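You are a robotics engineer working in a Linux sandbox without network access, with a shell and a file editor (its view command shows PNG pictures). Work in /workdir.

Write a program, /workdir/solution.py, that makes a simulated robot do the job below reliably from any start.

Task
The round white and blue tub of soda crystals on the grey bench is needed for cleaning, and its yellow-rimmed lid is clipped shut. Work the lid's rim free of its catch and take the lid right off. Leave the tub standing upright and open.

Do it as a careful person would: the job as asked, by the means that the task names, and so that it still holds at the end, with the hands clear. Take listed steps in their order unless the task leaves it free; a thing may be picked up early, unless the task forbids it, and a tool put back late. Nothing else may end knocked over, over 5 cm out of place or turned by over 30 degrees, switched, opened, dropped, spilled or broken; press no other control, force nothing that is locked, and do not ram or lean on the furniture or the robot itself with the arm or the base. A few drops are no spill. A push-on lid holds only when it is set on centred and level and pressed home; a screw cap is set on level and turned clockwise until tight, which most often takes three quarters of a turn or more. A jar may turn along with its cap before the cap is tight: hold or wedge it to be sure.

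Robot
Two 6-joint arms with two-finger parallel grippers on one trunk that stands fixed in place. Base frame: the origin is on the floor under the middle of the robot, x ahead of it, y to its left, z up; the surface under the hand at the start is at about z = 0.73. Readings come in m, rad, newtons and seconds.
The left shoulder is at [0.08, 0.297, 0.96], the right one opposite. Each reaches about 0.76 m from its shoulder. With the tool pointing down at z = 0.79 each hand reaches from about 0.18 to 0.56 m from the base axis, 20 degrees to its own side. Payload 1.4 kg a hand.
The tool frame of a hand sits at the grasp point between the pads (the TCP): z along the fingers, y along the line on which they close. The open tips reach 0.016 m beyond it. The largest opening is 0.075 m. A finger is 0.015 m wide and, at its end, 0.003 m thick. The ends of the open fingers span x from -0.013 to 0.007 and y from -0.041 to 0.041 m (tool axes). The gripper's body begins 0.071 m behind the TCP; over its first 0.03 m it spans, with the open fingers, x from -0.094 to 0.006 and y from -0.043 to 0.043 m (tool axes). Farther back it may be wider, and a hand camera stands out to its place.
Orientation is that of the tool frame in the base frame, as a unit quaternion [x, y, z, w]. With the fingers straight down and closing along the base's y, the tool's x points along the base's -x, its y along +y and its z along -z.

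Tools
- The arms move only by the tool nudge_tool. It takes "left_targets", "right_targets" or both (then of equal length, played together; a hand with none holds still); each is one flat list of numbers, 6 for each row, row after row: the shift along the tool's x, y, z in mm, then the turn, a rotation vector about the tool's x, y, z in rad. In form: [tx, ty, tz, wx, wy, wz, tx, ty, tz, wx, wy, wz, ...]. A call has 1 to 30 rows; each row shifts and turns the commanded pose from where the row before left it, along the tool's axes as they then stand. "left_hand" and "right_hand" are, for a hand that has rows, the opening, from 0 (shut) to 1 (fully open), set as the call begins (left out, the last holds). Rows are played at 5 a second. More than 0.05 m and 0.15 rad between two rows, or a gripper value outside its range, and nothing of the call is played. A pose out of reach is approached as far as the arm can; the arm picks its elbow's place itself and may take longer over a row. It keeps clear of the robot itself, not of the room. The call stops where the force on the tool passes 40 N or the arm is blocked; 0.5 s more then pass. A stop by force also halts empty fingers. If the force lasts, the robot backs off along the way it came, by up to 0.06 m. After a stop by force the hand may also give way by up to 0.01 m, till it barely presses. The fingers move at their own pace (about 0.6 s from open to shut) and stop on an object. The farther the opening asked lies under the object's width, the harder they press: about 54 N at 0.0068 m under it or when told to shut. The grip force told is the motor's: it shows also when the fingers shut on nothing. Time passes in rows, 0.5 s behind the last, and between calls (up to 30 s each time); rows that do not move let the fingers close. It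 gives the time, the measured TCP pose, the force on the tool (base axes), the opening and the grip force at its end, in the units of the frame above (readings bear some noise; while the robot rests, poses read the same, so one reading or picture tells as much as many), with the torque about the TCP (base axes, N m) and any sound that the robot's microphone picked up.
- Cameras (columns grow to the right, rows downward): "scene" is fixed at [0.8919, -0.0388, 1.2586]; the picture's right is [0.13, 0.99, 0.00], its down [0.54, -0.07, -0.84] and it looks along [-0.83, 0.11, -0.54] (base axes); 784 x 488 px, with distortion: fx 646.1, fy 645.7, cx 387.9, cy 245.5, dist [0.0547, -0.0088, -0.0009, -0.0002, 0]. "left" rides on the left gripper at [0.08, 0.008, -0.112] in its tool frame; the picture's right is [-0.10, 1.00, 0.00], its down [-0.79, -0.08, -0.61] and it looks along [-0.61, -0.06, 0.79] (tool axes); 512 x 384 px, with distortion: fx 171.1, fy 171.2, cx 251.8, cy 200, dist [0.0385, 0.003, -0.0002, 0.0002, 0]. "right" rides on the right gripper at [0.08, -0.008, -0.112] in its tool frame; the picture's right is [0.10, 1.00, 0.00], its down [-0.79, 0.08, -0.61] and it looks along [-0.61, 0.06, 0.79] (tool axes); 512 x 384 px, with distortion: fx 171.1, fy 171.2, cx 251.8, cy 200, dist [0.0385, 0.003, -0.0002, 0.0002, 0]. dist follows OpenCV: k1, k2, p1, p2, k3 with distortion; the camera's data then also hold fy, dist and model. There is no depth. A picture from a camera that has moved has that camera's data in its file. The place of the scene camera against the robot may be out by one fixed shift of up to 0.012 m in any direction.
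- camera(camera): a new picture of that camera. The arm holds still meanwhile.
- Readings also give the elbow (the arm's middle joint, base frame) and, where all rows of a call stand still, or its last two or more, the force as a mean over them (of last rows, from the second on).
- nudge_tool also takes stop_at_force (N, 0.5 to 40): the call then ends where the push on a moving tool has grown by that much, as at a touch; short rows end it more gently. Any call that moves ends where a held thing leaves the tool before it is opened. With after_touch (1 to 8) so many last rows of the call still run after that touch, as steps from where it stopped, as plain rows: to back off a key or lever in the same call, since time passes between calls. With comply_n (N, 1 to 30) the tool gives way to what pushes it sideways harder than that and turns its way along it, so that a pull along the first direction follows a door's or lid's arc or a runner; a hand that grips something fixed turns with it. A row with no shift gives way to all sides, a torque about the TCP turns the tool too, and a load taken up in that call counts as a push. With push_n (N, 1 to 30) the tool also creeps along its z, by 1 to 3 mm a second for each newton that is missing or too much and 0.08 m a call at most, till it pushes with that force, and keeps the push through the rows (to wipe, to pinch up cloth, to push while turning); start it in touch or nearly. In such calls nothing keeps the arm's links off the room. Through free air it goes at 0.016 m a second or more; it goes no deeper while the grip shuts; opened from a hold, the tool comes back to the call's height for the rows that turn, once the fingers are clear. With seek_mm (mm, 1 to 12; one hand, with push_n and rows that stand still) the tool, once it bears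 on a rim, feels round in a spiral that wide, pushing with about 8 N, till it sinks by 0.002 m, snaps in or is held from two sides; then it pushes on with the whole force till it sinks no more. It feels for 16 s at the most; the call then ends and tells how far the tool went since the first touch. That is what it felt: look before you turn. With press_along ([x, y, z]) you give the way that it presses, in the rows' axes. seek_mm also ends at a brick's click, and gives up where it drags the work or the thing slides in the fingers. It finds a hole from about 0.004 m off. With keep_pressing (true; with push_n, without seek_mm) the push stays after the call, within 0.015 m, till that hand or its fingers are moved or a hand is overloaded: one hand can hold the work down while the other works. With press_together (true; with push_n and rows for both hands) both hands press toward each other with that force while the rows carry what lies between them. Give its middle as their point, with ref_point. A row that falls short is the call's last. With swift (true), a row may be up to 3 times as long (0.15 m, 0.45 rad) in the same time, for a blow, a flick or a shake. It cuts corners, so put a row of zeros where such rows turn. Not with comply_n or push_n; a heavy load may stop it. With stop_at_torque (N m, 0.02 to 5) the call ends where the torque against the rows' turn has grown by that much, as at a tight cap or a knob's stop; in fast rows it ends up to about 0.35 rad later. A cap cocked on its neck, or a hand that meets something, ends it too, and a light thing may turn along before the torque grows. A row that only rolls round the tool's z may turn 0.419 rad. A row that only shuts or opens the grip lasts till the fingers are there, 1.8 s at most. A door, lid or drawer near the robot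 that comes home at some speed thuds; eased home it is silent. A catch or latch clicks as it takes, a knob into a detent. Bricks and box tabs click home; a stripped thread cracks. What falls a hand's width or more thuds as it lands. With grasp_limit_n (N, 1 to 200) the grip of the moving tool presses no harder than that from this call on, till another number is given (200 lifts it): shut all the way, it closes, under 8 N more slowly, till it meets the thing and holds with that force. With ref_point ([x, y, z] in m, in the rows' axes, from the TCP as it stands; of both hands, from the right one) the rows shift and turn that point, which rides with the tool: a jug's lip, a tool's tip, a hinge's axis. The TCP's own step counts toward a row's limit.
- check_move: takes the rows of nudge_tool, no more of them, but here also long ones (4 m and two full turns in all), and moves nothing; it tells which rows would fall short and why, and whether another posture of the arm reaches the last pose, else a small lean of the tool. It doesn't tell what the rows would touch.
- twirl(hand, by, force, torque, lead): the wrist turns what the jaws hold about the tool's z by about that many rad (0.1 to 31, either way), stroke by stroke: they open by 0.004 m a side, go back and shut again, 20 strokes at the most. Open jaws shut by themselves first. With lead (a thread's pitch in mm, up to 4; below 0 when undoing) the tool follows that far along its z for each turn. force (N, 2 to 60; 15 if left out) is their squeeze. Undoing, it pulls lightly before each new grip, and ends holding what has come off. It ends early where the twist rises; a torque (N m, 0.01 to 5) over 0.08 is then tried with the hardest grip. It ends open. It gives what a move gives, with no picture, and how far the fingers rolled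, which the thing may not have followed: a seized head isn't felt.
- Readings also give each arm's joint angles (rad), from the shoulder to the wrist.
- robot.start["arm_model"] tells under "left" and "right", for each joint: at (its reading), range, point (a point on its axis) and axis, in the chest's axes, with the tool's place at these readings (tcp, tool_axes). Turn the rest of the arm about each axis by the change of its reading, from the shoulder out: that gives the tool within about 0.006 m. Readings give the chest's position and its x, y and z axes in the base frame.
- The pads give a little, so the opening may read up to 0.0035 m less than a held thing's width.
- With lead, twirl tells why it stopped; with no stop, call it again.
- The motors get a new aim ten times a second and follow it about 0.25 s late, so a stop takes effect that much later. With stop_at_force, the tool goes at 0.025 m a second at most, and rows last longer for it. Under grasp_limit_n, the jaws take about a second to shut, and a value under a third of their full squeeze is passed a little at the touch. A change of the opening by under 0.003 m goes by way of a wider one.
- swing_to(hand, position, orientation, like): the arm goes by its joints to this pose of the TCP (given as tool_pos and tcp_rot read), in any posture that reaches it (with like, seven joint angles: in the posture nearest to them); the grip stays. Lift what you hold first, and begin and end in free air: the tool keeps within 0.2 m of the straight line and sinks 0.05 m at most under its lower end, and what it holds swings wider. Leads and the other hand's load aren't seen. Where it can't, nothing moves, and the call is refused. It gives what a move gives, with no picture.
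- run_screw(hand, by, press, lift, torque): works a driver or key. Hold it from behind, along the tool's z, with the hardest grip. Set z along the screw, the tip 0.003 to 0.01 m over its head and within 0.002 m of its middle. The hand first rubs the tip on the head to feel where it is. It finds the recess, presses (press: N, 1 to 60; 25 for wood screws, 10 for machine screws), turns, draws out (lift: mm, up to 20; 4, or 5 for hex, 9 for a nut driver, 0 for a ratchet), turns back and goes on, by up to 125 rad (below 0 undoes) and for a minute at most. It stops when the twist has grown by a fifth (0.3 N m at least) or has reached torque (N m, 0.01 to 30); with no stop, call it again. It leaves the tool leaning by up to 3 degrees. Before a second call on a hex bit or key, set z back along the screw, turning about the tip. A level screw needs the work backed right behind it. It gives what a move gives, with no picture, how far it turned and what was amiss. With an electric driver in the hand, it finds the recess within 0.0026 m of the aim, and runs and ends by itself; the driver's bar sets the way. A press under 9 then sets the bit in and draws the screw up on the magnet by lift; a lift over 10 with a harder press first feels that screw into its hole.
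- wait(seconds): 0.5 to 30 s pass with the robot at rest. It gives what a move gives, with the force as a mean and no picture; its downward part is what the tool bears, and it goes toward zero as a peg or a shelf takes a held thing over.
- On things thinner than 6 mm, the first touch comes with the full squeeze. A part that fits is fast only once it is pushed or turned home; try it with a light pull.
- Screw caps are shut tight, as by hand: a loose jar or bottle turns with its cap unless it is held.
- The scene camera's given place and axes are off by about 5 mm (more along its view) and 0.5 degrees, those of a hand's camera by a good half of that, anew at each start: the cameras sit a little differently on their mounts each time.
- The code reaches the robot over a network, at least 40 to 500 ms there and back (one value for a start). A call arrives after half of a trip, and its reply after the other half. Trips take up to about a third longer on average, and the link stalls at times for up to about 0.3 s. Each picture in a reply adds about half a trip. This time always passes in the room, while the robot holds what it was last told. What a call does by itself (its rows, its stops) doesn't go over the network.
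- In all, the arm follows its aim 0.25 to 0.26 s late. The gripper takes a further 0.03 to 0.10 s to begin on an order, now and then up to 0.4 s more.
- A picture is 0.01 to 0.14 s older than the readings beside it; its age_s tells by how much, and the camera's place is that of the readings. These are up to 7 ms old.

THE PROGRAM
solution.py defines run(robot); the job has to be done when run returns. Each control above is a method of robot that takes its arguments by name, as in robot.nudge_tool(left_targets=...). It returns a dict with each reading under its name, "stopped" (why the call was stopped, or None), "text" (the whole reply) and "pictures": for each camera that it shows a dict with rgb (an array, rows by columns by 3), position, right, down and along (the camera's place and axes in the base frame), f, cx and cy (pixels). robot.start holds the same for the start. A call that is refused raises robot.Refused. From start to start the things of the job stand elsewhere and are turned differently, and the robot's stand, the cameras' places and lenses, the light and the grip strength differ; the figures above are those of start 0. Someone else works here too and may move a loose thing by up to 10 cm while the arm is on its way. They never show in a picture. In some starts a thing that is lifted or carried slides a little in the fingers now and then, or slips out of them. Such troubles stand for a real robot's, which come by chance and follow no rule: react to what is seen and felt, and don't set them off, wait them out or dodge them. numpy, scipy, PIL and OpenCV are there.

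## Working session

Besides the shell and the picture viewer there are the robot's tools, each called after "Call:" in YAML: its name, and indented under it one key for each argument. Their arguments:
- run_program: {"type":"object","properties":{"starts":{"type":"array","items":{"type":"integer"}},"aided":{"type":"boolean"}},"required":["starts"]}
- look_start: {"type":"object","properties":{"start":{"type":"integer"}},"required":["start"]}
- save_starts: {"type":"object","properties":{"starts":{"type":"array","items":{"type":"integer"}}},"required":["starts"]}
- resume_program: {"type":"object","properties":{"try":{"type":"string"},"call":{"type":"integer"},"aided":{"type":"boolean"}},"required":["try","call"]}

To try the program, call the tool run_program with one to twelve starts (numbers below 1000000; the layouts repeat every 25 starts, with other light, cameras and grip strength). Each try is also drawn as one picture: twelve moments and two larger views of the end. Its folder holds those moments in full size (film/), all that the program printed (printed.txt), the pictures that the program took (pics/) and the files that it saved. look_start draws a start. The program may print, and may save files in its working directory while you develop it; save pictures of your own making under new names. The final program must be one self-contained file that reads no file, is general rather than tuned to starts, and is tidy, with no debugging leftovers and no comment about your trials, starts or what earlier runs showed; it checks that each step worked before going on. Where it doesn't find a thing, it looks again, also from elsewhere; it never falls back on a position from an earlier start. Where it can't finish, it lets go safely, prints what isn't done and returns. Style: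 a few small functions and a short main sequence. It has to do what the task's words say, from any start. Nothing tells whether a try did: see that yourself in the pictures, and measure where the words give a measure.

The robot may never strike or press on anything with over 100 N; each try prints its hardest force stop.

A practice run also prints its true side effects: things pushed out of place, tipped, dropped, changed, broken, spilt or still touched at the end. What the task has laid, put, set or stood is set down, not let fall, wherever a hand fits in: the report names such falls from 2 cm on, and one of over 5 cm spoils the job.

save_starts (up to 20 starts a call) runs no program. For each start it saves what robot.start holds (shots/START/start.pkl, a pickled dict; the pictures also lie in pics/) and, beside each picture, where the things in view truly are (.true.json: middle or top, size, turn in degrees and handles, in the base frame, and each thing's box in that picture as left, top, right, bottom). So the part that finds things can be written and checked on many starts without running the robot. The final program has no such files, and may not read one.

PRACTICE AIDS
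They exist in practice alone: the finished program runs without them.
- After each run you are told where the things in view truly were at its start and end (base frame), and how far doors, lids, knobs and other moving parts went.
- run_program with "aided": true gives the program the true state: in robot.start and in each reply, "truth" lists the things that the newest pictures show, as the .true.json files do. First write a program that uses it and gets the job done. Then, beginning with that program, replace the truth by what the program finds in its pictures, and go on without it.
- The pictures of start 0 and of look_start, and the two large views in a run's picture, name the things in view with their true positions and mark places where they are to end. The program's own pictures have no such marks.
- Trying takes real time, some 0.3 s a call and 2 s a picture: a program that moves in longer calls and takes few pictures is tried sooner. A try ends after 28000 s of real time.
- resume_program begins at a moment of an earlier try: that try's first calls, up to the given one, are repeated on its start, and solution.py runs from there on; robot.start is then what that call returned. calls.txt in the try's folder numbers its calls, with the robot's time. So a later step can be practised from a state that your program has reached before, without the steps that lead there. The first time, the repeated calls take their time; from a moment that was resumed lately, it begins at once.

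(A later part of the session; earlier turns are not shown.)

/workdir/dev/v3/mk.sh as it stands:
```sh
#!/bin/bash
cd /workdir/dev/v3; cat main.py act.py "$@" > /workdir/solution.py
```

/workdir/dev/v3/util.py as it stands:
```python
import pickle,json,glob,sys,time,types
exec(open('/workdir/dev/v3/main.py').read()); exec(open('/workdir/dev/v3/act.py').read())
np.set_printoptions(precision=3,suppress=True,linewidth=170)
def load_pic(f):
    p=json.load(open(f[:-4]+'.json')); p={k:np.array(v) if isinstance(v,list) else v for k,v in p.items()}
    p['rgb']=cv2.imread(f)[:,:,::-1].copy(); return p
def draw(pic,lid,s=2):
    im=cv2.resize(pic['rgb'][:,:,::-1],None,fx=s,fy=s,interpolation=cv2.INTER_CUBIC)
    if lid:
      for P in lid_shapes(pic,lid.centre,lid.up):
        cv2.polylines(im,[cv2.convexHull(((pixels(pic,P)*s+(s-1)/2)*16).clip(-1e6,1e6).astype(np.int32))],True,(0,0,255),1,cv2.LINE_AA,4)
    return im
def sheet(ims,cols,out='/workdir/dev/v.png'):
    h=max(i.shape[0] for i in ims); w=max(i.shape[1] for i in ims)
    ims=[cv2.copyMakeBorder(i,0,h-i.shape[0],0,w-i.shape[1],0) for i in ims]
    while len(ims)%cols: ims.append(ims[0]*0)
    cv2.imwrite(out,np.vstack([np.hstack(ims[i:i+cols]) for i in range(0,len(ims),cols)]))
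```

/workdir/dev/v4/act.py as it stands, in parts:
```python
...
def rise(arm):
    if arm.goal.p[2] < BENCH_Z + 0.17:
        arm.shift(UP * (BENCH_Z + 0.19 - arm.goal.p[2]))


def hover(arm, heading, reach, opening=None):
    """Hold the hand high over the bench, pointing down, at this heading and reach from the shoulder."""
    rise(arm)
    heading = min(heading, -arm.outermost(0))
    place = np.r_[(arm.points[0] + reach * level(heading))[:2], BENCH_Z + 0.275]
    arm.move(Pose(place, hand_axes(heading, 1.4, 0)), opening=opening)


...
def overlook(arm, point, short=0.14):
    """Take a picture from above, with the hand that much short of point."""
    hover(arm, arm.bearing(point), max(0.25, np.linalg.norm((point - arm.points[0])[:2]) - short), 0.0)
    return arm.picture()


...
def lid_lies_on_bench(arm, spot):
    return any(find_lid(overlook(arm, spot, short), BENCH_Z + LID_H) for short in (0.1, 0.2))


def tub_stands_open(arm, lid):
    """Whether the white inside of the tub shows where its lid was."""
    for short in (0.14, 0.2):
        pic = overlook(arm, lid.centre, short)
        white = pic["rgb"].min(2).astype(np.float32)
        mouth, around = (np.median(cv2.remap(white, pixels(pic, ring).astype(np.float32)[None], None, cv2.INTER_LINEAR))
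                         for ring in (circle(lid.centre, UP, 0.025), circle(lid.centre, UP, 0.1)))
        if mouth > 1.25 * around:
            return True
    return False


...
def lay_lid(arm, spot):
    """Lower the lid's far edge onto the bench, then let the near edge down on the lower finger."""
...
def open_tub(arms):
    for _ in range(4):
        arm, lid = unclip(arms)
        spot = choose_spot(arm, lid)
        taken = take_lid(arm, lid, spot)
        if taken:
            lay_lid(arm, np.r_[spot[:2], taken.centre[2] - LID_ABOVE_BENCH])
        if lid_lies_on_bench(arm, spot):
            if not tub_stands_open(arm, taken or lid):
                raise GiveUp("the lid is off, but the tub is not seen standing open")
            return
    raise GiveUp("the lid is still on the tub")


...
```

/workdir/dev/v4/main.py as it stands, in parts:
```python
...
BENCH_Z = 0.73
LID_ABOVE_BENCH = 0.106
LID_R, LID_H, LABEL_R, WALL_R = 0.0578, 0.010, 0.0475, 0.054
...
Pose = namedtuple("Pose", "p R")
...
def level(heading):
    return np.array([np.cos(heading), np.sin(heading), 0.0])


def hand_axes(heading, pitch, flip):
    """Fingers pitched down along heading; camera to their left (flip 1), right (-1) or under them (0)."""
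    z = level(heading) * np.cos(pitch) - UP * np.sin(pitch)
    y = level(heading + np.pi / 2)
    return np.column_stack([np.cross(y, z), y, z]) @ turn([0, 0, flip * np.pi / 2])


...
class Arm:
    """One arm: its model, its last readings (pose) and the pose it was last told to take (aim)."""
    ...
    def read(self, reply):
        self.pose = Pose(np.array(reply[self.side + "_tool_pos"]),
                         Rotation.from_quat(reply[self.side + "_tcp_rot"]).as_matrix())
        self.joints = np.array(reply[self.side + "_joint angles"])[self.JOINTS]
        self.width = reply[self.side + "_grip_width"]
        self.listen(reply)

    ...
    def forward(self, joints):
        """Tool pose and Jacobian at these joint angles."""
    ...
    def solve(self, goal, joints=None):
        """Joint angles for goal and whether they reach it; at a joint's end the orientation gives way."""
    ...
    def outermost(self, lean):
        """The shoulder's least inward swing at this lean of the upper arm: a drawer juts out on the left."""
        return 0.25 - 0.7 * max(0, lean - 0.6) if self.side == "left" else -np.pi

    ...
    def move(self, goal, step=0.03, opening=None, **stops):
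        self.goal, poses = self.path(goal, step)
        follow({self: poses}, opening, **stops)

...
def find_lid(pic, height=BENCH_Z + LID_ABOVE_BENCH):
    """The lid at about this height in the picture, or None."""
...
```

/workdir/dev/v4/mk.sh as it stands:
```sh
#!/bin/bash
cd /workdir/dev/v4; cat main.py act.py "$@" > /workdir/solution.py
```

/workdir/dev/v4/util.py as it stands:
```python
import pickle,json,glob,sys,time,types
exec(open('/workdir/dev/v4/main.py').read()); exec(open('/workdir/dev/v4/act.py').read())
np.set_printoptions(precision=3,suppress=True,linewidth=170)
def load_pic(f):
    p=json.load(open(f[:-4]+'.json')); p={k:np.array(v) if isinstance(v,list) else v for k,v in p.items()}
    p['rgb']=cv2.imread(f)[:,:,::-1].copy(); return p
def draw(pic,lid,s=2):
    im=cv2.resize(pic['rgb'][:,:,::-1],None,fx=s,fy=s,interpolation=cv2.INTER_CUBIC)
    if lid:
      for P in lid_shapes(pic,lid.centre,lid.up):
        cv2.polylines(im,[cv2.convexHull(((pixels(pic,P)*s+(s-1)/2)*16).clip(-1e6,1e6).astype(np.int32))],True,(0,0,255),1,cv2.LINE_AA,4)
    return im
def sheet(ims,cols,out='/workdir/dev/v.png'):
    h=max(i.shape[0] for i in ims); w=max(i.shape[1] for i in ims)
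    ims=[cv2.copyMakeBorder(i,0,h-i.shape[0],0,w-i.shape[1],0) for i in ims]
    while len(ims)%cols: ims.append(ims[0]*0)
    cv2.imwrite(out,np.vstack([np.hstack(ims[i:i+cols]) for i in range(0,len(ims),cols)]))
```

View /tmp/m.png

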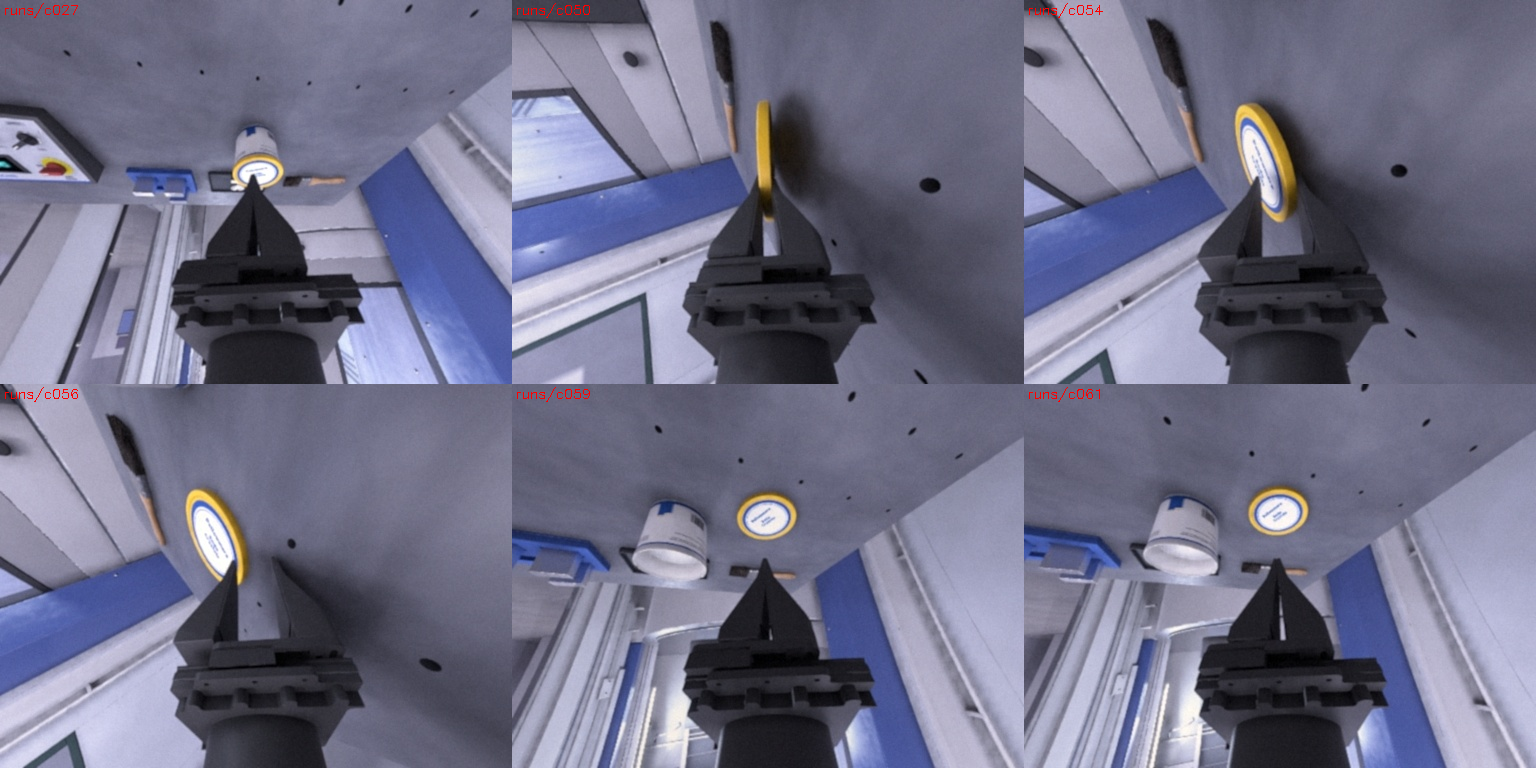

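```bash
cd /workdir/dev/v4; python3 - <<'E'
a=open('act.py').read()
def sub(s,old,new):
    assert s.count(old)==1,(old,s.count(old)); return s.replace(old,new)
a=sub(a,'''    """Hold the hand high over the bench, pointing down, at this heading and reach from the shoulder."""
    rise(arm)
    heading = min(heading, -arm.outermost(0))
    place = np.r_[(arm.points[0] + reach * level(heading))[:2], BENCH_Z + 0.275]
    arm.move(Pose(place, hand_axes(heading, 1.4, 0)), opening=opening)
''','''    """Hold the hand high over the bench at this heading and reach; far out, it tilts so that the elbow stays bent."""
    rise(arm)
    heading, excess = min(heading, -arm.outermost(0)), max(0, reach - 0.4)
    place = np.r_[(arm.points[0] + (reach - 0.6 * excess) * level(heading))[:2], BENCH_Z + 0.275]
    arm.move(Pose(place, hand_axes(heading, 1.4 - 1.8 * excess, 0)), opening=opening)
''')
a=sub(a,'find_lid(overlook(arm, spot, short), BENCH_Z + LID_H)','find_lid(overlook(arm, spot, short), spot[2] + LID_H)')
a=sub(a,'''            lay_lid(arm, np.r_[spot[:2], taken.centre[2] - LID_ABOVE_BENCH])
''','''            spot[2] = taken.centre[2] - LID_ABOVE_BENCH
            lay_lid(arm, spot)
''')
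open('act.py','w').write(a)
E
cat > /tmp/a.py <<'E'
exec(open('/workdir/dev/v4/util.py').read())
S=pickle.load(open('/workdir/shots/4/start.pkl','rb')); rb=types.SimpleNamespace(start=S); A=Arm(rb,'left',[])
for reach in np.arange(.25,.7,.05):
    heading=-.6; excess=max(0,reach-.4)
    place = np.r_[(A.points[0] + (reach - 0.6 * excess) * level(heading))[:2], BENCH_Z + 0.275]
    P=Pose(place, hand_axes(heading, 1.4 - 1.8 * excess, 0)); q,ok=A.solve(P)
    cam=P.p+P.R@[.08,0,-.112]; tip=P.p+P.R@[0,0,.016]; d=tip-cam
    hid=[np.linalg.norm((cam+d*(z-cam[2])/d[2]-A.points[0])[:2]) for z in (.73,.837)]
    print(f'{reach:.2f}',q,ok,np.round(hid,2), np.linalg.svd(A.forward(q)[1])[1][-1].round(3))
E
python3 /tmp/a.py; ./mk.sh log.py
```

```text
0.25 [ 0.6   -0.07   1.778  1.263  1.571  0.   ] True [0.48 0.39] 0.143
0.30 [0.6   0.121 1.583 1.268 1.571 0.   ] True [0.53 0.44] 0.128
0.35 [0.6   0.321 1.336 1.314 1.571 0.   ] True [0.58 0.49] 0.107
0.40 [0.6   0.553 0.999 1.419 1.571 0.   ] True [0.63 0.54] 0.076
0.45 [0.6   0.542 1.02  1.319 1.571 0.   ] True [0.7  0.59] 0.078
0.50 [0.6   0.529 1.051 1.211 1.571 0.   ] True [0.78 0.64] 0.081
0.55 [0.6   0.516 1.089 1.096 1.571 0.   ] True [0.87 0.71] 0.084
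0.60 [0.6   0.505 1.132 0.973 1.571 0.   ] True [0.99 0.78] 0.088
0.65 [0.6   0.498 1.178 0.845 1.571 0.   ] True [1.14 0.88] 0.092
```

```bash
cd /workdir/dev/v4; sed -i 's/for short in (0.14, 0.2):/for short in (0.08, 0.14):/' act.py; ./mk.sh log.py
```

```text
(no output)
```

Call:
run_program:
  starts: [409,413,414,415,417,419,420,423,400,422]

```text
start 409: the program ran to its end; ended at 93 s after 61 calls; force stops 0; side effects: none; picture: runs/041_start409/film.png
truly, at the start (base frame, m): soda crystals tub middle [0.588, 0.024, 0.784], turned -69.0 degrees; lid middle [0.588, 0.024, 0.836], turned -69.0 degrees; light switch middle [0.405, -0.412, 0.782], turned to 60.0 degrees (shut 0.0, open 60.0); vice switch middle [0.356, -0.462, 0.782], turned to 0.0 degrees (shut 0.0, open 60.0); main switch middle [0.455, -0.467, 0.795], turned to 90.0 degrees (shut 0.0, open 90.0); aluminium blank middle [0.576, -0.367, 0.771], turned -135.0 degrees; program switch middle [0.303, -0.515, 0.782], turned to 0.0 degrees (shut 0.0, open 60.0); aluminium blank middle [0.636, -0.307, 0.771], turned -135.0 degrees; blank rack middle [0.624, -0.355, 0.741], turned -135.0 degrees
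truly, at the end (base frame, m): soda crystals tub middle [0.584, 0.029, 0.784], turned -69.0 degrees; vice switch middle [0.356, -0.462, 0.782], turned to 0.0 degrees (shut 0.0, open 60.0); light switch middle [0.405, -0.412, 0.782], turned to 60.0 degrees (shut 0.0, open 60.0); program switch middle [0.303, -0.515, 0.782], turned to 0.0 degrees (shut 0.0, open 60.0); main switch middle [0.455, -0.467, 0.795], turned to 90.0 degrees (shut 0.0, open 90.0); table button middle [0.253, -0.567, 0.775], slid to -0.0 (shut 0.0, open 0.004); reset button middle [0.221, -0.598, 0.775], slid to -0.0 (shut 0.0, open 0.004); stop button middle [0.189, -0.63, 0.775], slid to -0.0 (shut 0.0, open 0.004); aluminium blank middle [0.576, -0.367, 0.771], turned -135.0 degrees; emergency stop middle [0.211, -0.708, 0.807], slid to 0.0 (shut 0.0, open 0.008); start button middle [0.157, -0.662, 0.775], slid to -0.0 (shut 0.0, open 0.004); aluminium blank middle [0.636, -0.307, 0.771], turned -135.0 degrees; blank rack middle [0.624, -0.355, 0.741], turned -135.0 degrees; lid middle [0.77, 0.175, 0.735], turned -23.0 degrees; aluminium blank middle [0.671, -0.343, 0.771], turned -135.0 degrees
truly, parts that move: light switch turns from 0 (shut) to 60 (open) degrees: 60 at the start, 60 to 60 on the way, 60 at the end; vice switch turns from 0 (shut) to 60 (open) degrees: 0 at the start, 0 to 0 on the way, 0 at the end; main switch turns from 0 (shut) to 90 (open) degrees: 90 at the start, 90 to 90 on the way, 90 at the end; program switch turns from 0 (shut) to 60 (open) degrees: 0 at the start, 0 to 0 on the way, 0 at the end; table button slides from 0 (shut) to 4 (open) mm: -0 at the start, -0 to -0 on the way, -0 at the end; reset button slides from 0 (shut) to 4 (open) mm: -0 at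 the start, -0 to -0 on the way, -0 at the end; stop button slides from 0 (shut) to 4 (open) mm: -0 at the start, -0 to -0 on the way, -0 at the end; emergency stop slides from 0 (shut) to 8 (open) mm: 0 at the start, 0 to 0 on the way, 0 at the end
The tub stands open and its lid lies on the bench.

start 413: the program ran to its end; ended at 104 s after 61 calls; force stops 0; side effects: none; picture: runs/041_start413/film.png
truly, at the start (base frame, m): soda crystals tub middle [0.643, 0.126, 0.784], turned 69.0 degrees; lid middle [0.643, 0.126, 0.836], turned 69.0 degrees; light switch middle [0.405, -0.412, 0.782], turned to 60.0 degrees (shut 0.0, open 60.0); aluminium blank middle [0.551, -0.342, 0.771], turned -135.0 degrees; aluminium blank middle [0.611, -0.282, 0.771], turned -135.0 degrees
truly, at the end (base frame, m): soda crystals tub middle [0.645, 0.124, 0.784], turned 68.0 degrees; vice switch middle [0.356, -0.462, 0.782], turned to 0.0 degrees (shut 0.0, open 60.0); light switch middle [0.405, -0.412, 0.782], turned to 60.0 degrees (shut 0.0, open 60.0); program switch middle [0.303, -0.515, 0.782], turned to 0.0 degrees (shut 0.0, open 60.0); main switch middle [0.456, -0.467, 0.795], turned to 90.0 degrees (shut 0.0, open 90.0); table button middle [0.253, -0.567, 0.775], slid to -0.0 (shut 0.0, open 0.004); reset button middle [0.221, -0.598, 0.775], slid to -0.0 (shut 0.0, open 0.004); lid middle [0.54, -0.009, 0.735], turned 82.0 degrees; aluminium blank middle [0.551, -0.342, 0.771], turned -135.0 degrees; stop button middle [0.189, -0.63, 0.775], slid to -0.0 (shut 0.0, open 0.004); start button middle [0.157, -0.662, 0.775], slid to -0.0 (shut 0.0, open 0.004); emergency stop middle [0.211, -0.708, 0.807], slid to 0.0 (shut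 0.0, open 0.008); blank rack middle [0.599, -0.33, 0.741], turned -135.0 degrees; aluminium blank middle [0.611, -0.282, 0.771], turned -135.0 degrees; aluminium blank middle [0.647, -0.318, 0.771], turned -135.0 degrees
truly, parts that move: light switch turns from 0 (shut) to 60 (open) degrees: 60 at the start, 60 to 60 on the way, 60 at the end; vice switch turns from 0 (shut) to 60 (open) degrees: 0 at the start, 0 to 0 on the way, 0 at the end; main switch turns from 0 (shut) to 90 (open) degrees: 90 at the start, 90 to 90 on the way, 90 at the end; program switch turns from 0 (shut) to 60 (open) degrees: 0 at the start, 0 to 0 on the way, 0 at the end; table button slides from 0 (shut) to 4 (open) mm: -0 at the start, -0 to -0 on the way, -0 at the end; reset button slides from 0 (shut) to 4 (open) mm: -0 at the start, -0 to -0 on the way, -0 at the end; stop button slides from 0 (shut) to 4 (open) mm: -0 at the start, -0 to -0 on the way, -0 at the end; start button slides from 0 (shut) to 4 (open) mm: -0 at the start, -0 to -0 on the way, -0 at the end
The tub stands open and its lid lies on the bench.

start 414: the program ran to its end; ended at 92 s after 64 calls; force stops 0; side effects: none; picture: runs/041_start414/film.png
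truly, at the start (base frame, m): soda crystals tub middle [0.635, 0.003, 0.784], turned -124.0 degrees; light switch middle [0.405, -0.412, 0.782], turned to 60.0 degrees (shut 0.0, open 60.0); aluminium blank middle [0.538, -0.33, 0.771], turned -135.0 degrees; aluminium blank middle [0.599, -0.27, 0.771], turned -135.0 degrees; vice switch middle [0.356, -0.462, 0.782], turned to 0.0 degrees (shut 0.0, open 60.0); main switch middle [0.455, -0.467, 0.795], turned to 90.0 degrees (shut 0.0, open 90.0); blank rack middle [0.586, -0.317, 0.741], turned -135.0 degrees; aluminium blank middle [0.634, -0.305, 0.771], turned -135.0 degrees; lid middle [0.635, 0.003, 0.836], turned -124.0 degrees; program switch middle [0.303, -0.515, 0.782], turned to 0.0 degrees (shut 0.0, open 60.0)
truly, at the end (base frame, m): soda crystals tub middle [0.641, -0.005, 0.784], turned -125.0 degrees; vice switch middle [0.356, -0.462, 0.782], turned to 0.0 degrees (shut 0.0, open 60.0); light switch middle [0.405, -0.412, 0.782], turned to 60.0 degrees (shut 0.0, open 60.0); program switch middle [0.303, -0.515, 0.782], turned to 0.0 degrees (shut 0.0, open 60.0); main switch middle [0.455, -0.467, 0.795], turned to 90.0 degrees (shut 0.0, open 90.0); table button middle [0.253, -0.567, 0.775], slid to -0.0 (shut 0.0, open 0.004); reset button middle [0.221, -0.598, 0.775], slid to -0.0 (shut 0.0, open 0.004); lid middle [0.486, -0.092, 0.735], turned -110.0 degrees; aluminium blank middle [0.538, -0.33, 0.771], turned -135.0 degrees; stop button middle [0.189, -0.63, 0.775], slid to -0.0 (shut 0.0, open 0.004); emergency stop middle [0.211, -0.708, 0.807], slid to 0.0 (shut 0.0, open 0.008); start button middle [0.157, -0.662, 0.775], slid to -0.0 (shut 0.0, open 0.004); blank rack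 middle [0.586, -0.317, 0.741], turned -135.0 degrees; aluminium blank middle [0.599, -0.27, 0.771], turned -135.0 degrees; aluminium blank middle [0.634, -0.305, 0.771], turned -135.0 degrees; milled heart middle [0.755, -0.15, 0.743], turned -138.0 degrees
truly, parts that move: light switch turns from 0 (shut) to 60 (open) degrees: 60 at the start, 60 to 60 on the way, 60 at the end; vice switch turns from 0 (shut) to 60 (open) degrees: 0 at the start, 0 to 0 on the way, 0 at the end; main switch turns from 0 (shut) to 90 (open) degrees: 90 at the start, 90 to 90 on the way, 90 at the end; program switch turns from 0 (shut) to 60 (open) degrees: 0 at the start, 0 to 0 on the way, 0 at the end; table button slides from 0 (shut) to 4 (open) mm: -0 at the start, -0 to -0 on the way, -0 at the end; reset button slides from 0 (shut) to 4 (open) mm: -0 at the start, -0 to -0 on the way, -0 at the end; stop button slides from 0 (shut) to 4 (open) mm: -0 at the start, -0 to -0 on the way, -0 at the end; emergency stop slides from 0 (shut) to 8 (open) mm: 0 at the start, 0 to 0 on the way, 0 at the end
The tub stands open and its lid lies on the bench.

start 415: the program ran to its end; ended at 95 s after 61 calls; force stops 0; side effects: none; picture: runs/041_start415/film.png
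truly, at the start (base frame, m): soda crystals tub middle [0.523, 0.088, 0.784], turned -148.0 degrees; lid middle [0.523, 0.088, 0.836], turned -148.0 degrees; aluminium blank middle [0.495, -0.297, 0.771], turned -135.0 degrees; aluminium blank middle [0.555, -0.237, 0.771], turned -135.0 degrees; light switch middle [0.441, -0.377, 0.782], turned to 60.0 degrees (shut 0.0, open 60.0); blank rack middle [0.542, -0.285, 0.741], turned -135.0 degrees; aluminium blank middle [0.59, -0.272, 0.771], turned -135.0 degrees; vice switch middle [0.391, -0.426, 0.782], turned to 0.0 degrees (shut 0.0, open 60.0)
truly, at the end (base frame, m): soda crystals tub middle [0.525, 0.087, 0.784], turned -150.0 degrees; program switch middle [0.338, -0.48, 0.782], turned to 0.0 degrees (shut 0.0, open 60.0); vice switch middle [0.391, -0.426, 0.782], turned to 0.0 degrees (shut 0.0, open 60.0); table button middle [0.288, -0.531, 0.775], slid to -0.0 (shut 0.0, open 0.004); light switch middle [0.441, -0.377, 0.782], turned to 60.0 degrees (shut 0.0, open 60.0); main switch middle [0.491, -0.431, 0.795], turned to 90.0 degrees (shut 0.0, open 90.0); reset button middle [0.256, -0.563, 0.775], slid to -0.0 (shut 0.0, open 0.004); stop button middle [0.225, -0.595, 0.775], slid to -0.0 (shut 0.0, open 0.004); aluminium blank middle [0.495, -0.297, 0.771], turned -135.0 degrees; emergency stop middle [0.246, -0.673, 0.807], slid to 0.0 (shut 0.0, open 0.008); start button middle [0.193, -0.627, 0.775], slid to -0.0 (shut 0.0, open 0.004); lid middle [0.452, -0.081, 0.735], turned -121.0 degrees; blank rack middle [0.542, -0.285, 0.741], turned -135.0 degrees; aluminium blank middle [0.555, -0.237, 0.771], turned -135.0 degrees; aluminium blank middle [0.59, -0.272, 0.771], turned -135.0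 degrees
truly, parts that move: light switch turns from 0 (shut) to 60 (open) degrees: 60 at the start, 60 to 60 on the way, 60 at the end; vice switch turns from 0 (shut) to 60 (open) degrees: 0 at the start, 0 to 0 on the way, 0 at the end; program switch turns from 0 (shut) to 60 (open) degrees: 0 at the start, 0 to 0 on the way, 0 at the end; main switch turns from 0 (shut) to 90 (open) degrees: 90 at the start, 90 to 90 on the way, 90 at the end; table button slides from 0 (shut) to 4 (open) mm: -0 at the start, -0 to -0 on the way, -0 at the end; reset button slides from 0 (shut) to 4 (open) mm: -0 at the start, -0 to -0 on the way, -0 at the end; stop button slides from 0 (shut) to 4 (open) mm: -0 at the start, -0 to -0 on the way, -0 at the end; emergency stop slides from 0 (shut) to 8 (open) mm: 0 at the start, 0 to 0 on the way, 0 at the end
The tub stands open and its lid lies on the bench.

start 417: the program ran to its end; ended at 94 s after 61 calls; force stops 0; side effects: none; picture: runs/041_start417/film.png
truly, at the start (base frame, m): soda crystals tub middle [0.569, 0.019, 0.784], turned 170.0 degrees; light switch middle [0.37, -0.448, 0.782], turned to 60.0 degrees (shut 0.0, open 60.0); vice switch middle [0.32, -0.497, 0.782], turned to 0.0 degrees (shut 0.0, open 60.0); main switch middle [0.42, -0.502, 0.795], turned to 90.0 degrees (shut 0.0, open 90.0); lid middle [0.569, 0.019, 0.836], turned 170.0 degrees; aluminium blank middle [0.519, -0.381, 0.771], turned -135.0 degrees; program switch middle [0.267, -0.55, 0.782], turned to 0.0 degrees (shut 0.0, open 60.0); aluminium blank middle [0.579, -0.321, 0.771], turned -135.0 degrees; blank rack middle [0.567, -0.369, 0.741], turned -135.0 degrees; table button middle [0.217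, -0.602, 0.775], slid to -0.0 (shut 0.0, open 0.004); aluminium blank middle [0.615, -0.357, 0.771], turned -135.0 degrees
truly, at the end (base frame, m): soda crystals tub middle [0.57, 0.019, 0.784], turned 170.0 degrees; light switch middle [0.37, -0.448, 0.782], turned to 60.0 degrees (shut 0.0, open 60.0); vice switch middle [0.32, -0.497, 0.782], turned to 0.0 degrees (shut 0.0, open 60.0); main switch middle [0.42, -0.502, 0.795], turned to 90.0 degrees (shut 0.0, open 90.0); program switch middle [0.267, -0.55, 0.782], turned to 0.0 degrees (shut 0.0, open 60.0); table button middle [0.217, -0.602, 0.775], slid to -0.0 (shut 0.0, open 0.004); aluminium blank middle [0.519, -0.381, 0.771], turned -135.0 degrees; lid middle [0.435, -0.087, 0.735], turned -179.0 degrees; reset button middle [0.186, -0.634, 0.775], slid to -0.0 (shut 0.0, open 0.004); aluminium blank middle [0.579, -0.321, 0.771], turned -135.0 degrees; blank rack middle [0.567, -0.369, 0.741], turned -135.0 degrees; stop button middle [0.154, -0.666, 0.775], slid to -0.0 (shut 0.0, open 0.004); aluminium blank middle [0.615, -0.357, 0.771], turned -135.0 degrees; emergency stop middle [0.175, -0.744, 0.807], slid to 0.0 (shut 0.0, open 0.008); start button middle [0.122, -0.697, 0.775], slid to -0.0 (shut 0.0, open 0.004)
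truly, parts that move: light switch turns from 0 (shut) to 60 (open) degrees: 60 at the start, 60 to 60 on the way, 60 at the end; vice switch turns from 0 (shut) to 60 (open) degrees: 0 at the start, 0 to 0 on the way, 0 at the end; main switch turns from 0 (shut) to 90 (open) degrees: 90 at the start, 90 to 90 on the way, 90 at the end; program switch turns from 0 (shut) to 60 (open) degrees: 0 at the start, 0 to 0 on the way, 0 at the end; table button slides from 0 (shut) to 4 (open) mm: -0 at the start, -0 to -0 on the way, -0 at the end; reset button slides from 0 (shut) to 4 (open) mm: -0 at the start, -0 to -0 on the way, -0 at the end; stop button slides from 0 (shut) to 4 (open) mm: -0 at the start, -0 to -0 on the way, -0 at the end; emergency stop slides from 0 (shut) to 8 (open) mm: 0 at the start, 0 to 0 on the way, 0 at the end
The tub stands open and its lid lies on the bench.

start 419: the program ran to its end; ended at 100 s after 61 calls; force stops 0; side effects: none; picture: runs/041_start419/film.png
truly, at the start (base frame, m): soda crystals tub middle [0.555, 0.12, 0.784], turned -126.0 degrees; aluminium blank middle [0.449, -0.191, 0.771], turned -135.0 degrees; aluminium blank middle [0.389, -0.251, 0.771], turned -135.0 degrees; lid middle [0.555, 0.12, 0.836], turned -126.0 degrees; blank rack middle [0.437, -0.239, 0.741], turned -135.0 degrees; aluminium blank middle [0.485, -0.227, 0.771], turned -135.0 degrees; milled heart middle [0.606, -0.071, 0.743], turned -138.0 degrees; parts tray middle [0.607, -0.069, 0.739], turned -134.0 degrees; light switch middle [0.335, -0.412, 0.782], turned to 60.0 degrees (shut 0.0, open 60.0); milled heart middle [0.653, -0.024, 0.743], turned -131.0 degrees
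truly, at the end (base frame, m): soda crystals tub middle [0.558, 0.116, 0.784], turned -127.0 degrees; light switch middle [0.335, -0.412, 0.782], turned to 60.0 degrees (shut 0.0, open 60.0); vice switch middle [0.285, -0.462, 0.782], turned to 0.0 degrees (shut 0.0, open 60.0); main switch middle [0.385, -0.467, 0.795], turned to 90.0 degrees (shut 0.0, open 90.0); program switch middle [0.232, -0.515, 0.782], turned to 0.0 degrees (shut 0.0, open 60.0); aluminium blank middle [0.389, -0.251, 0.771], turned -135.0 degrees; table button middle [0.182, -0.567, 0.775], slid to -0.0 (shut 0.0, open 0.004); reset button middle [0.15, -0.598, 0.775], slid to -0.0 (shut 0.0, open 0.004); blank rack middle [0.437, -0.239, 0.741], turned -135.0 degrees; aluminium blank middle [0.485, -0.227, 0.771], turned -135.0 degrees; aluminium blank middle [0.449, -0.191, 0.771], turned -135.0 degrees; stop button middle [0.118, -0.63, 0.775], slid to -0.0 (shut 0.0, open 0.004); milled heart middle [0.653, -0.024, 0.743], turned -131.0 degrees; milled heart middle [0.606, -0.071, 0.743], turned -138.0 degrees; parts tray middle [0.607, -0.069, 0.739], turned -134.0 degrees; lid middle [0.71, 0.279, 0.735], turned -69.0 degrees
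truly, parts that move: light switch turns from 0 (shut) to 60 (open) degrees: 60 at the start, 60 to 60 on the way, 60 at the end; vice switch turns from 0 (shut) to 60 (open) degrees: 0 at the start, 0 to 0 on the way, 0 at the end; main switch turns from 0 (shut) to 90 (open) degrees: 90 at the start, 90 to 90 on the way, 90 at the end; program switch turns from 0 (shut) to 60 (open) degrees: 0 at the start, 0 to 0 on the way, 0 at the end; table button slides from 0 (shut) to 4 (open) mm: -0 at the start, -0 to -0 on the way, -0 at the end; reset button slides from 0 (shut) to 4 (open) mm: -0 at the start, -0 to -0 on the way, -0 at the end; stop button slides from 0 (shut) to 4 (open) mm: -0 at the start, -0 to -0 on the way, -0 at the end; start button slides from 0 (shut) to 4 (open) mm: -0 at the start, -0 to -0 on the way, -0 at the end
The tub stands open and its lid lies on the bench.

start 420: the program ran to its end; ended at 222 s after 132 calls; force stops 0; side effects: none; picture: runs/041_start420/film.png
truly, at the start (base frame, m): soda crystals tub middle [0.692, 0.061, 0.784], turned 116.0 degrees; light switch middle [0.441, -0.377, 0.782], turned to 60.0 degrees (shut 0.0, open 60.0); vice switch middle [0.391, -0.426, 0.782], turned to 0.0 degrees (shut 0.0, open 60.0); lid middle [0.692, 0.061, 0.836], turned 116.0 degrees
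truly, at the end (base frame, m): soda crystals tub middle [0.692, 0.061, 0.784], turned 116.0 degrees; lid middle [0.692, 0.061, 0.836], turned 116.0 degrees; program switch middle [0.338, -0.48, 0.782], turned to 0.0 degrees (shut 0.0, open 60.0); vice switch middle [0.391, -0.426, 0.782], turned to 0.0 degrees (shut 0.0, open 60.0); light switch middle [0.441, -0.377, 0.782], turned to 60.0 degrees (shut 0.0, open 60.0); table button middle [0.288, -0.531, 0.775], slid to -0.0 (shut 0.0, open 0.004); main switch middle [0.491, -0.431, 0.795], turned to 90.0 degrees (shut 0.0, open 90.0); reset button middle [0.256, -0.563, 0.775], slid to -0.0 (shut 0.0, open 0.004); stop button middle [0.225, -0.595, 0.775], slid to -0.0 (shut 0.0, open 0.004); start button middle [0.193, -0.627, 0.775], slid to -0.0 (shut 0.0, open 0.004); emergency stop middle [0.246, -0.673, 0.807], slid to 0.0 (shut 0.0, open 0.008); aluminium blank middle [0.618, -0.339, 0.771], turned -135.0 degrees; milled heart middle [0.882, -0.112, 0.743], turned -131.0 degrees; chip brush middle [1.013, 0.048, 0.738], turned -131.0 degrees; milled heart middle [0.835, -0.159, 0.743], turned -138.0 degrees; parts tray middle [0.836, -0.157, 0.739], turned -134.0 degrees
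truly, parts that move: light switch turns from 0 (shut) to 60 (open) degrees: 60 at the start, 60 to 60 on the way, 60 at the end; vice switch turns from 0 (shut) to 60 (open) degrees: 0 at the start, 0 to 0 on the way, 0 at the end; program switch turns from 0 (shut) to 60 (open) degrees: 0 at the start, 0 to 0 on the way, 0 at the end; table button slides from 0 (shut) to 4 (open) mm: -0 at the start, -0 to -0 on the way, -0 at the end; main switch turns from 0 (shut) to 90 (open) degrees: 90 at the start, 90 to 90 on the way, 90 at the end; reset button slides from 0 (shut) to 4 (open) mm: -0 at the start, -0 to -0 on the way, -0 at the end; stop button slides from 0 (shut) to 4 (open) mm: -0 at the start, -0 to -0 on the way, -0 at the end; start button slides from 0 (shut) to 4 (open) mm: -0 at the start, -0 to -0 on the way, -0 at the end
Not done: the lid is still clipped on

start 423: the program ran to its end; ended at 91 s after 61 calls; force stops 0; side effects: none; picture: runs/041_start423/film.png
truly, at the start (base frame, m): soda crystals tub middle [0.553, 0.067, 0.784], turned 38.0 degrees; aluminium blank middle [0.456, -0.265, 0.771], turned -135.0 degrees; aluminium blank middle [0.396, -0.326, 0.771], turned -135.0 degrees; lid middle [0.553, 0.067, 0.836], turned 38.0 degrees; aluminium blank middle [0.491, -0.301, 0.771], turned -135.0 degrees; blank rack middle [0.443, -0.313, 0.741], turned -135.0 degrees; light switch middle [0.335, -0.412, 0.782], turned to 60.0 degrees (shut 0.0, open 60.0); milled heart middle [0.613, -0.145, 0.743], turned -138.0 degrees; parts tray middle [0.613, -0.143, 0.739], turned -134.0 degrees; vice switch middle [0.285, -0.462, 0.782], turned to 0.0 degrees (shut 0.0, open 60.0); main switch middle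 [0.385, -0.467, 0.795], turned to 90.0 degrees (shut 0.0, open 90.0); milled heart middle [0.659, -0.099, 0.743], turned -131.0 degrees
truly, at the end (base frame, m): soda crystals tub middle [0.556, 0.061, 0.784], turned 36.0 degrees; light switch middle [0.335, -0.412, 0.782], turned to 60.0 degrees (shut 0.0, open 60.0); vice switch middle [0.285, -0.462, 0.782], turned to 0.0 degrees (shut 0.0, open 60.0); main switch middle [0.385, -0.467, 0.795], turned to 90.0 degrees (shut 0.0, open 90.0); program switch middle [0.232, -0.515, 0.782], turned to 0.0 degrees (shut 0.0, open 60.0); aluminium blank middle [0.396, -0.326, 0.771], turned -135.0 degrees; table button middle [0.182, -0.567, 0.775], slid to -0.0 (shut 0.0, open 0.004); aluminium blank middle [0.456, -0.265, 0.771], turned -135.0 degrees; blank rack middle [0.443, -0.313, 0.741], turned -135.0 degrees; aluminium blank middle [0.491, -0.301, 0.771], turned -135.0 degrees; reset button middle [0.15, -0.598, 0.775], slid to -0.0 (shut 0.0, open 0.004); lid middle [0.653, 0.219, 0.735], turned 95.0 degrees; stop button middle [0.118, -0.63, 0.775], slid to -0.0 (shut 0.0, open 0.004); milled heart middle [0.659, -0.099, 0.743], turned -131.0 degrees; milled heart middle [0.613, -0.145, 0.743], turned -138.0 degrees; emergency stop middle [0.14, -0.708, 0.807], slid to 0.0 (shut 0.0, open 0.008)
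truly, parts that move: light switch turns from 0 (shut) to 60 (open) degrees: 60 at the start, 60 to 60 on the way, 60 at the end; vice switch turns from 0 (shut) to 60 (open) degrees: 0 at the start, 0 to 0 on the way, 0 at the end; main switch turns from 0 (shut) to 90 (open) degrees: 90 at the start, 90 to 90 on the way, 90 at the end; program switch turns from 0 (shut) to 60 (open) degrees: 0 at the start, 0 to 0 on the way, 0 at the end; table button slides from 0 (shut) to 4 (open) mm: -0 at the start, -0 to -0 on the way, -0 at the end; reset button slides from 0 (shut) to 4 (open) mm: -0 at the start, -0 to -0 on the way, -0 at the end; stop button slides from 0 (shut) to 4 (open) mm: -0 at the start, -0 to -0 on the way, -0 at the end; emergency stop slides from 0 (shut) to 8 (open) mm: 0 at the start, 0 to 0 on the way, 0 at the end
The tub stands open and its lid lies on the bench.

start 400: the program ran to its end; ended at 99 s after 63 calls; force stops 0; side effects: none; picture: runs/041_start400/film.png
truly, at the start (base frame, m): soda crystals tub middle [0.454, 0.066, 0.784], turned -94.0 degrees; lid middle [0.454, 0.066, 0.836], turned -94.0 degrees; milled heart middle [0.578, -0.122, 0.743], turned -93.0 degrees; milled heart middle [0.578, -0.056, 0.743], turned -86.0 degrees; parts tray middle [0.577, -0.12, 0.739], turned -89.0 degrees; chip brush middle [0.557, 0.15, 0.738], turned -86.0 degrees; aluminium blank middle [0.552, -0.317, 0.771], turned -90.0 degrees; aluminium blank middle [0.602, -0.317, 0.771], turned -90.0 degrees; blank rack middle [0.577, -0.36, 0.741], turned -90.0 degrees; aluminium blank middle [0.552, -0.402, 0.771], turned -90.0 degrees
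truly, at the end (base frame, m): soda crystals tub middle [0.458, 0.055, 0.784], turned -94.0 degrees; light switch middle [0.428, -0.555, 0.782], turned to 60.0 degrees (shut 0.0, open 60.0); chip brush middle [0.557, 0.15, 0.738], turned -86.0 degrees; main switch middle [0.502, -0.558, 0.795], turned to 90.0 degrees (shut 0.0, open 90.0); vice switch middle [0.428, -0.625, 0.782], turned to 0.0 degrees (shut 0.0, open 60.0); aluminium blank middle [0.552, -0.402, 0.771], turned -90.0 degrees; aluminium blank middle [0.552, -0.317, 0.771], turned -90.0 degrees; lid middle [0.376, -0.122, 0.735], turned -79.0 degrees; milled heart middle [0.578, -0.056, 0.743], turned -86.0 degrees; blank rack middle [0.577, -0.36, 0.741], turned -90.0 degrees; aluminium blank middle [0.602, -0.317, 0.771], turned -90.0 degrees; program switch middle [0.428, -0.7, 0.782], turned to 0.0 degrees (shut 0.0, open 60.0); milled heart middle [0.578, -0.122, 0.743], turned -93.0 degrees; parts tray middle [0.577, -0.12, 0.739], turned -89.0 degrees; table button middle [0.429, -0.772, 0.775], slid to -0.0 (shut 0.0, open 0.004)
truly, parts that move: light switch turns from 0 (shut) to 60 (open) degrees: 60 at the start, 60 to 60 on the way, 60 at the end; main switch turns from 0 (shut) to 90 (open) degrees: 90 at the start, 90 to 90 on the way, 90 at the end; vice switch turns from 0 (shut) to 60 (open) degrees: 0 at the start, 0 to 0 on the way, 0 at the end; program switch turns from 0 (shut) to 60 (open) degrees: 0 at the start, 0 to 0 on the way, 0 at the end; table button slides from 0 (shut) to 4 (open) mm: -0 at the start, -0 to -0 on the way, -0 at the end
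The tub stands open and its lid lies on the bench.

start 422: the program ran to its end; ended at 112 s after 93 calls; force stops 0; side effects: none; picture: runs/041_start422/film.png
truly, at the start (base frame, m): soda crystals tub middle [0.404, 0.008, 0.784], turned -58.0 degrees; lid middle [0.404, 0.008, 0.836], turned -58.0 degrees; aluminium blank middle [0.574, -0.167, 0.771], turned -90.0 degrees; milled heart middle [0.6, 0.094, 0.743], turned -86.0 degrees; chip brush middle [0.579, 0.3, 0.738], turned -86.0 degrees; milled heart middle [0.6, 0.028, 0.743], turned -93.0 degrees; aluminium blank middle [0.574, -0.252, 0.771], turned -90.0 degrees; parts tray middle [0.599, 0.03, 0.739], turned -89.0 degrees; aluminium blank middle [0.624, -0.167, 0.771], turned -90.0 degrees; blank rack middle [0.599, -0.21, 0.741], turned -90.0 degrees; light switch middle [0.478, -0.405, 0.782], turned to 60.0 degrees (shut 0.0, open 60.0); main switch middle [0.552, -0.408, 0.795], turned to 90.0 degrees (shut 0.0, open 90.0); vice switch middle [0.478, -0.475, 0.782], turned to 0.0 degrees (shut 0.0, open 60.0)
truly, at the end (base frame, m): soda crystals tub middle [0.406, 0.007, 0.784], turned -60.0 degrees; light switch middle [0.478, -0.405, 0.782], turned to 60.0 degrees (shut 0.0, open 60.0); vice switch middle [0.478, -0.475, 0.782], turned to 0.0 degrees (shut 0.0, open 60.0); lid middle [0.368, -0.265, 0.735], turned -44.0 degrees; program switch middle [0.478, -0.55, 0.782], turned to 0.0 degrees (shut 0.0, open 60.0); main switch middle [0.552, -0.408, 0.795], turned to 90.0 degrees (shut 0.0, open 90.0); table button middle [0.479, -0.622, 0.775], slid to -0.0 (shut 0.0, open 0.004); milled heart middle [0.6, 0.094, 0.743], turned -86.0 degrees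; milled heart middle [0.6, 0.028, 0.743], turned -93.0 degrees; parts tray middle [0.599, 0.03, 0.739], turned -89.0 degrees; aluminium blank middle [0.574, -0.252, 0.771], turned -90.0 degrees; reset button middle [0.479, -0.667, 0.775], slid to -0.0 (shut 0.0, open 0.004); aluminium blank middle [0.574, -0.167, 0.771], turned -90.0 degrees; stop button middle [0.479, -0.712, 0.775], slid to -0.0 (shut 0.0, open 0.004); chip brush middle [0.579, 0.3, 0.738], turned -86.0 degrees; aluminium blank middle [0.624, -0.167, 0.771], turned -90.0 degrees
truly, parts that move: light switch turns from 0 (shut) to 60 (open) degrees: 60 at the start, 60 to 60 on the way, 60 at the end; main switch turns from 0 (shut) to 90 (open) degrees: 90 at the start, 90 to 90 on the way, 90 at the end; vice switch turns from 0 (shut) to 60 (open) degrees: 0 at the start, 0 to 0 on the way, 0 at the end; program switch turns from 0 (shut) to 60 (open) degrees: 0 at the start, 0 to 0 on the way, 0 at the end; table button slides from 0 (shut) to 4 (open) mm: -0 at the start, -0 to -0 on the way, -0 at the end; reset button slides from 0 (shut) to 4 (open) mm: -0 at the start, -0 to -0 on the way, -0 at the end; stop button slides from 0 (shut) to 4 (open) mm: -0 at the start, -0 to -0 on the way, -0 at the end
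The tub stands open and its lid lies on the bench.
```

```bash
cd /workdir; python3 dev/sum.py 041
```

```text
== 041_start400
F.89 locate=Lid([452. 44.3 836. ; 
 PRY F.81 g33.5/b23.0/s.82 g8.6/b22.6/s.71 | F.71 g27.8/b11.1/s.80 g11.2/b13.6/s.70 | <19:heard: pop> choose_spot=[ 376.9 -123.8 730. ]; 
 PINCH F.77 g32.0/b-1.1/s.97 g10.0/b1.2/s.95 | g7.5/b-0.6/s.82 g15.9/b-1.0/s.90 take_lid=Lid([445.6 63.1 846.8; <53:left hand out of reach, approached as far as the arm can: row 1 (row 1: the arm can't take that pose from this> F.95 lid_lies_on_bench=True; tub_stands_open=True;
== 041_start409
F.80 locate=Lid([602.8 26.3 836. ; 
 PRY F.79 g29.5/b20.7/s.79 g9.4/b20.5/s.74 | F.69 g33.7/b10.2/s.95 g8.6/b14.5/s.96 | <19:heard: pop> choose_spot=[748.1 177.5 730. ]; 
 PINCH F.59 g33.6/b-2.1/s.97 g8.7/b3.5/s.97 | g-2.2/b0.3/s.71 g-5.2/b-0.0/s.92 take_lid=Lid([561.2 30.6 853.4; F.95 lid_lies_on_bench=True; tub_stands_open=True;
== 041_start413
F.77 locate=Lid([651. 119.8 836. ; 
 PRY F.79 g26.1/b18.2/s.73 g8.8/b19.8/s.75 | F.66 g31.9/b11.0/s.96 g8.6/b12.6/s.96 | <19:heard: pop> choose_spot=[537.2 -14.1 730. ]; 
 PINCH F.85 g33.5/b1.4/s.96 g9.3/b0.6/s.97 | g-0.1/b1.4/s.61 g-6.1/b1.6/s.78 take_lid=Lid([635.2 126.4 837.8; F.98 lid_lies_on_bench=True; tub_stands_open=True;
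== 041_start414
F- F.52 locate=Lid([644.9 -13.7 836. ; 
 PRY F.75 g30.0/b20.7/s.70 g9.0/b21.3/s.70 | F.68 g30.4/b10.6/s.96 g11.2/b12.7/s.98 | <22:heard: pop> choose_spot=[480.7 -95.1 730. ]; 
 PINCH F.71 g32.6/b1.5/s.96 g9.2/b-1.2/s.96 | g6.3/b0.7/s.80 g-11.2/b0.0/s.79 take_lid=Lid([628.2 -2.4 848.5; F.93 lid_lies_on_bench=True; tub_stands_open=True;
== 041_start415
F.76 locate=Lid([532. 96.9 836. ; 
 PRY F.79 g32.4/b16.4/s.80 g9.8/b23.3/s.73 | F.67 g31.1/b11.2/s.95 g8.1/b12.9/s.94 | <19:heard: pop> choose_spot=[450.2 -83.5 730. ]; 
 PINCH F.77 g32.6/b-1.4/s.99 g9.2/b0.3/s.99 | g-1.9/b0.2/s.86 g-19.2/b0.4/s.80 take_lid=Lid([516.3 95.5 837.1; F.98 lid_lies_on_bench=True; tub_stands_open=True;
== 041_start417
F.70 locate=Lid([574.8 18.2 836. ; 
 PRY F.78 g34.2/b17.5/s.73 g8.4/b22.1/s.70 | F.49 g32.7/b10.3/s.98 g8.7/b13.2/s.98 | <19:heard: pop> choose_spot=[442.5 -91.1 730. ]; 
 PINCH F.52 g36.2/b0.3/s.97 g6.4/b-0.4/s.99 | g-1.6/b0.8/s.75 g-4.5/b0.7/s.77 take_lid=Lid([569. 20.7 839.8; F.97 lid_lies_on_bench=True; tub_stands_open=True;
== 041_start419
F.83 locate=Lid([561.9 119.4 836. ; 
 PRY F.79 g35.0/b20.6/s.77 g7.9/b20.8/s.75 | F.63 g31.9/b11.8/s.99 g7.8/b12.3/s.99 | <19:heard: pop> choose_spot=[725.3 278. 730. ]; 
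 PINCH F.70 g33.3/b-0.1/s.97 g7.7/b-0.3/s.96 | g0.1/b0.2/s.77 g1.3/b2.3/s.76 take_lid=Lid([567.1 116.5 825.6; F.96 lid_lies_on_bench=True; tub_stands_open=True;
== 041_start420
F- F.61 locate=Lid([687.2 68.5 836. ; 
 PRY F.76 g26.6/b13.3/s.75 g13.9/b19.3/s.74 | F.45 LOST| F- F.67 locate=Lid([682.9 68.5 836. ; 
 PRY F.75 g27.4/b13.3/s.72 g13.3/b19.5/s.74 | F.73 LOST| F- F.68 locate=Lid([681.7 70.1 836. ; 
 PRY F.73 g26.7/b13.1/s.75 g13.7/b18.5/s.74 | F.70 LOST| F- F.62 locate=Lid([686.6 68.7 836. ; 
 PRY F.77 g25.7/b13.0/s.72 g13.1/b18.6/s.70 | F.45 LOST| F- F.63 locate=Lid([685.8 69.1 836. ; 
 PRY F.73 g24.8/b12.6/s.71 g11.8/b18.4/s.73 | F.46 LOST| F- F.62 locate=Lid([689.3 68.4 836. ; 
 PRY F.75 g25.1/b15.1/s.71 g13.1/b19.5/s.75 | F.45 LOST|
== 041_start422
F.78 locate=Lid([410.9 11.7 836. ; 
 PRY F.78 g35.1/b19.9/s.79 g12.4/b24.3/s.69 | F.71 g28.2/b11.9/s.91 g6.6/b13.5/s.81 | <19:heard: pop> choose_spot=[ 369.6 -271.4 730. ]; 
 PINCH F.64 g32.9/b-6.5/s.86 g7.5/b0.4/s.84 | g-6.2/b0.4/s.70 g-24.9/b0.5/s.65 take_lid=Lid([400.9 15.6 838.7; F.94 lid_lies_on_bench=True; tub_stands_open=True;
== 041_start423
F.76 locate=Lid([546.6 54.7 836. ; 
 PRY F.76 g30.1/b17.7/s.70 g8.7/b19.2/s.71 | F.68 g30.2/b12.2/s.99 g8.0/b12.4/s.99 | <19:heard: pop> choose_spot=[666.2 220.4 730. ]; 
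 PINCH F.79 g34.6/b0.8/s.96 g9.0/b-0.1/s.97 | g1.7/b0.9/s.83 g-15.4/b0.4/s.78 take_lid=Lid([571.7 58.4 831. ; F.91 lid_lies_on_bench=True; tub_stands_open=True;
```

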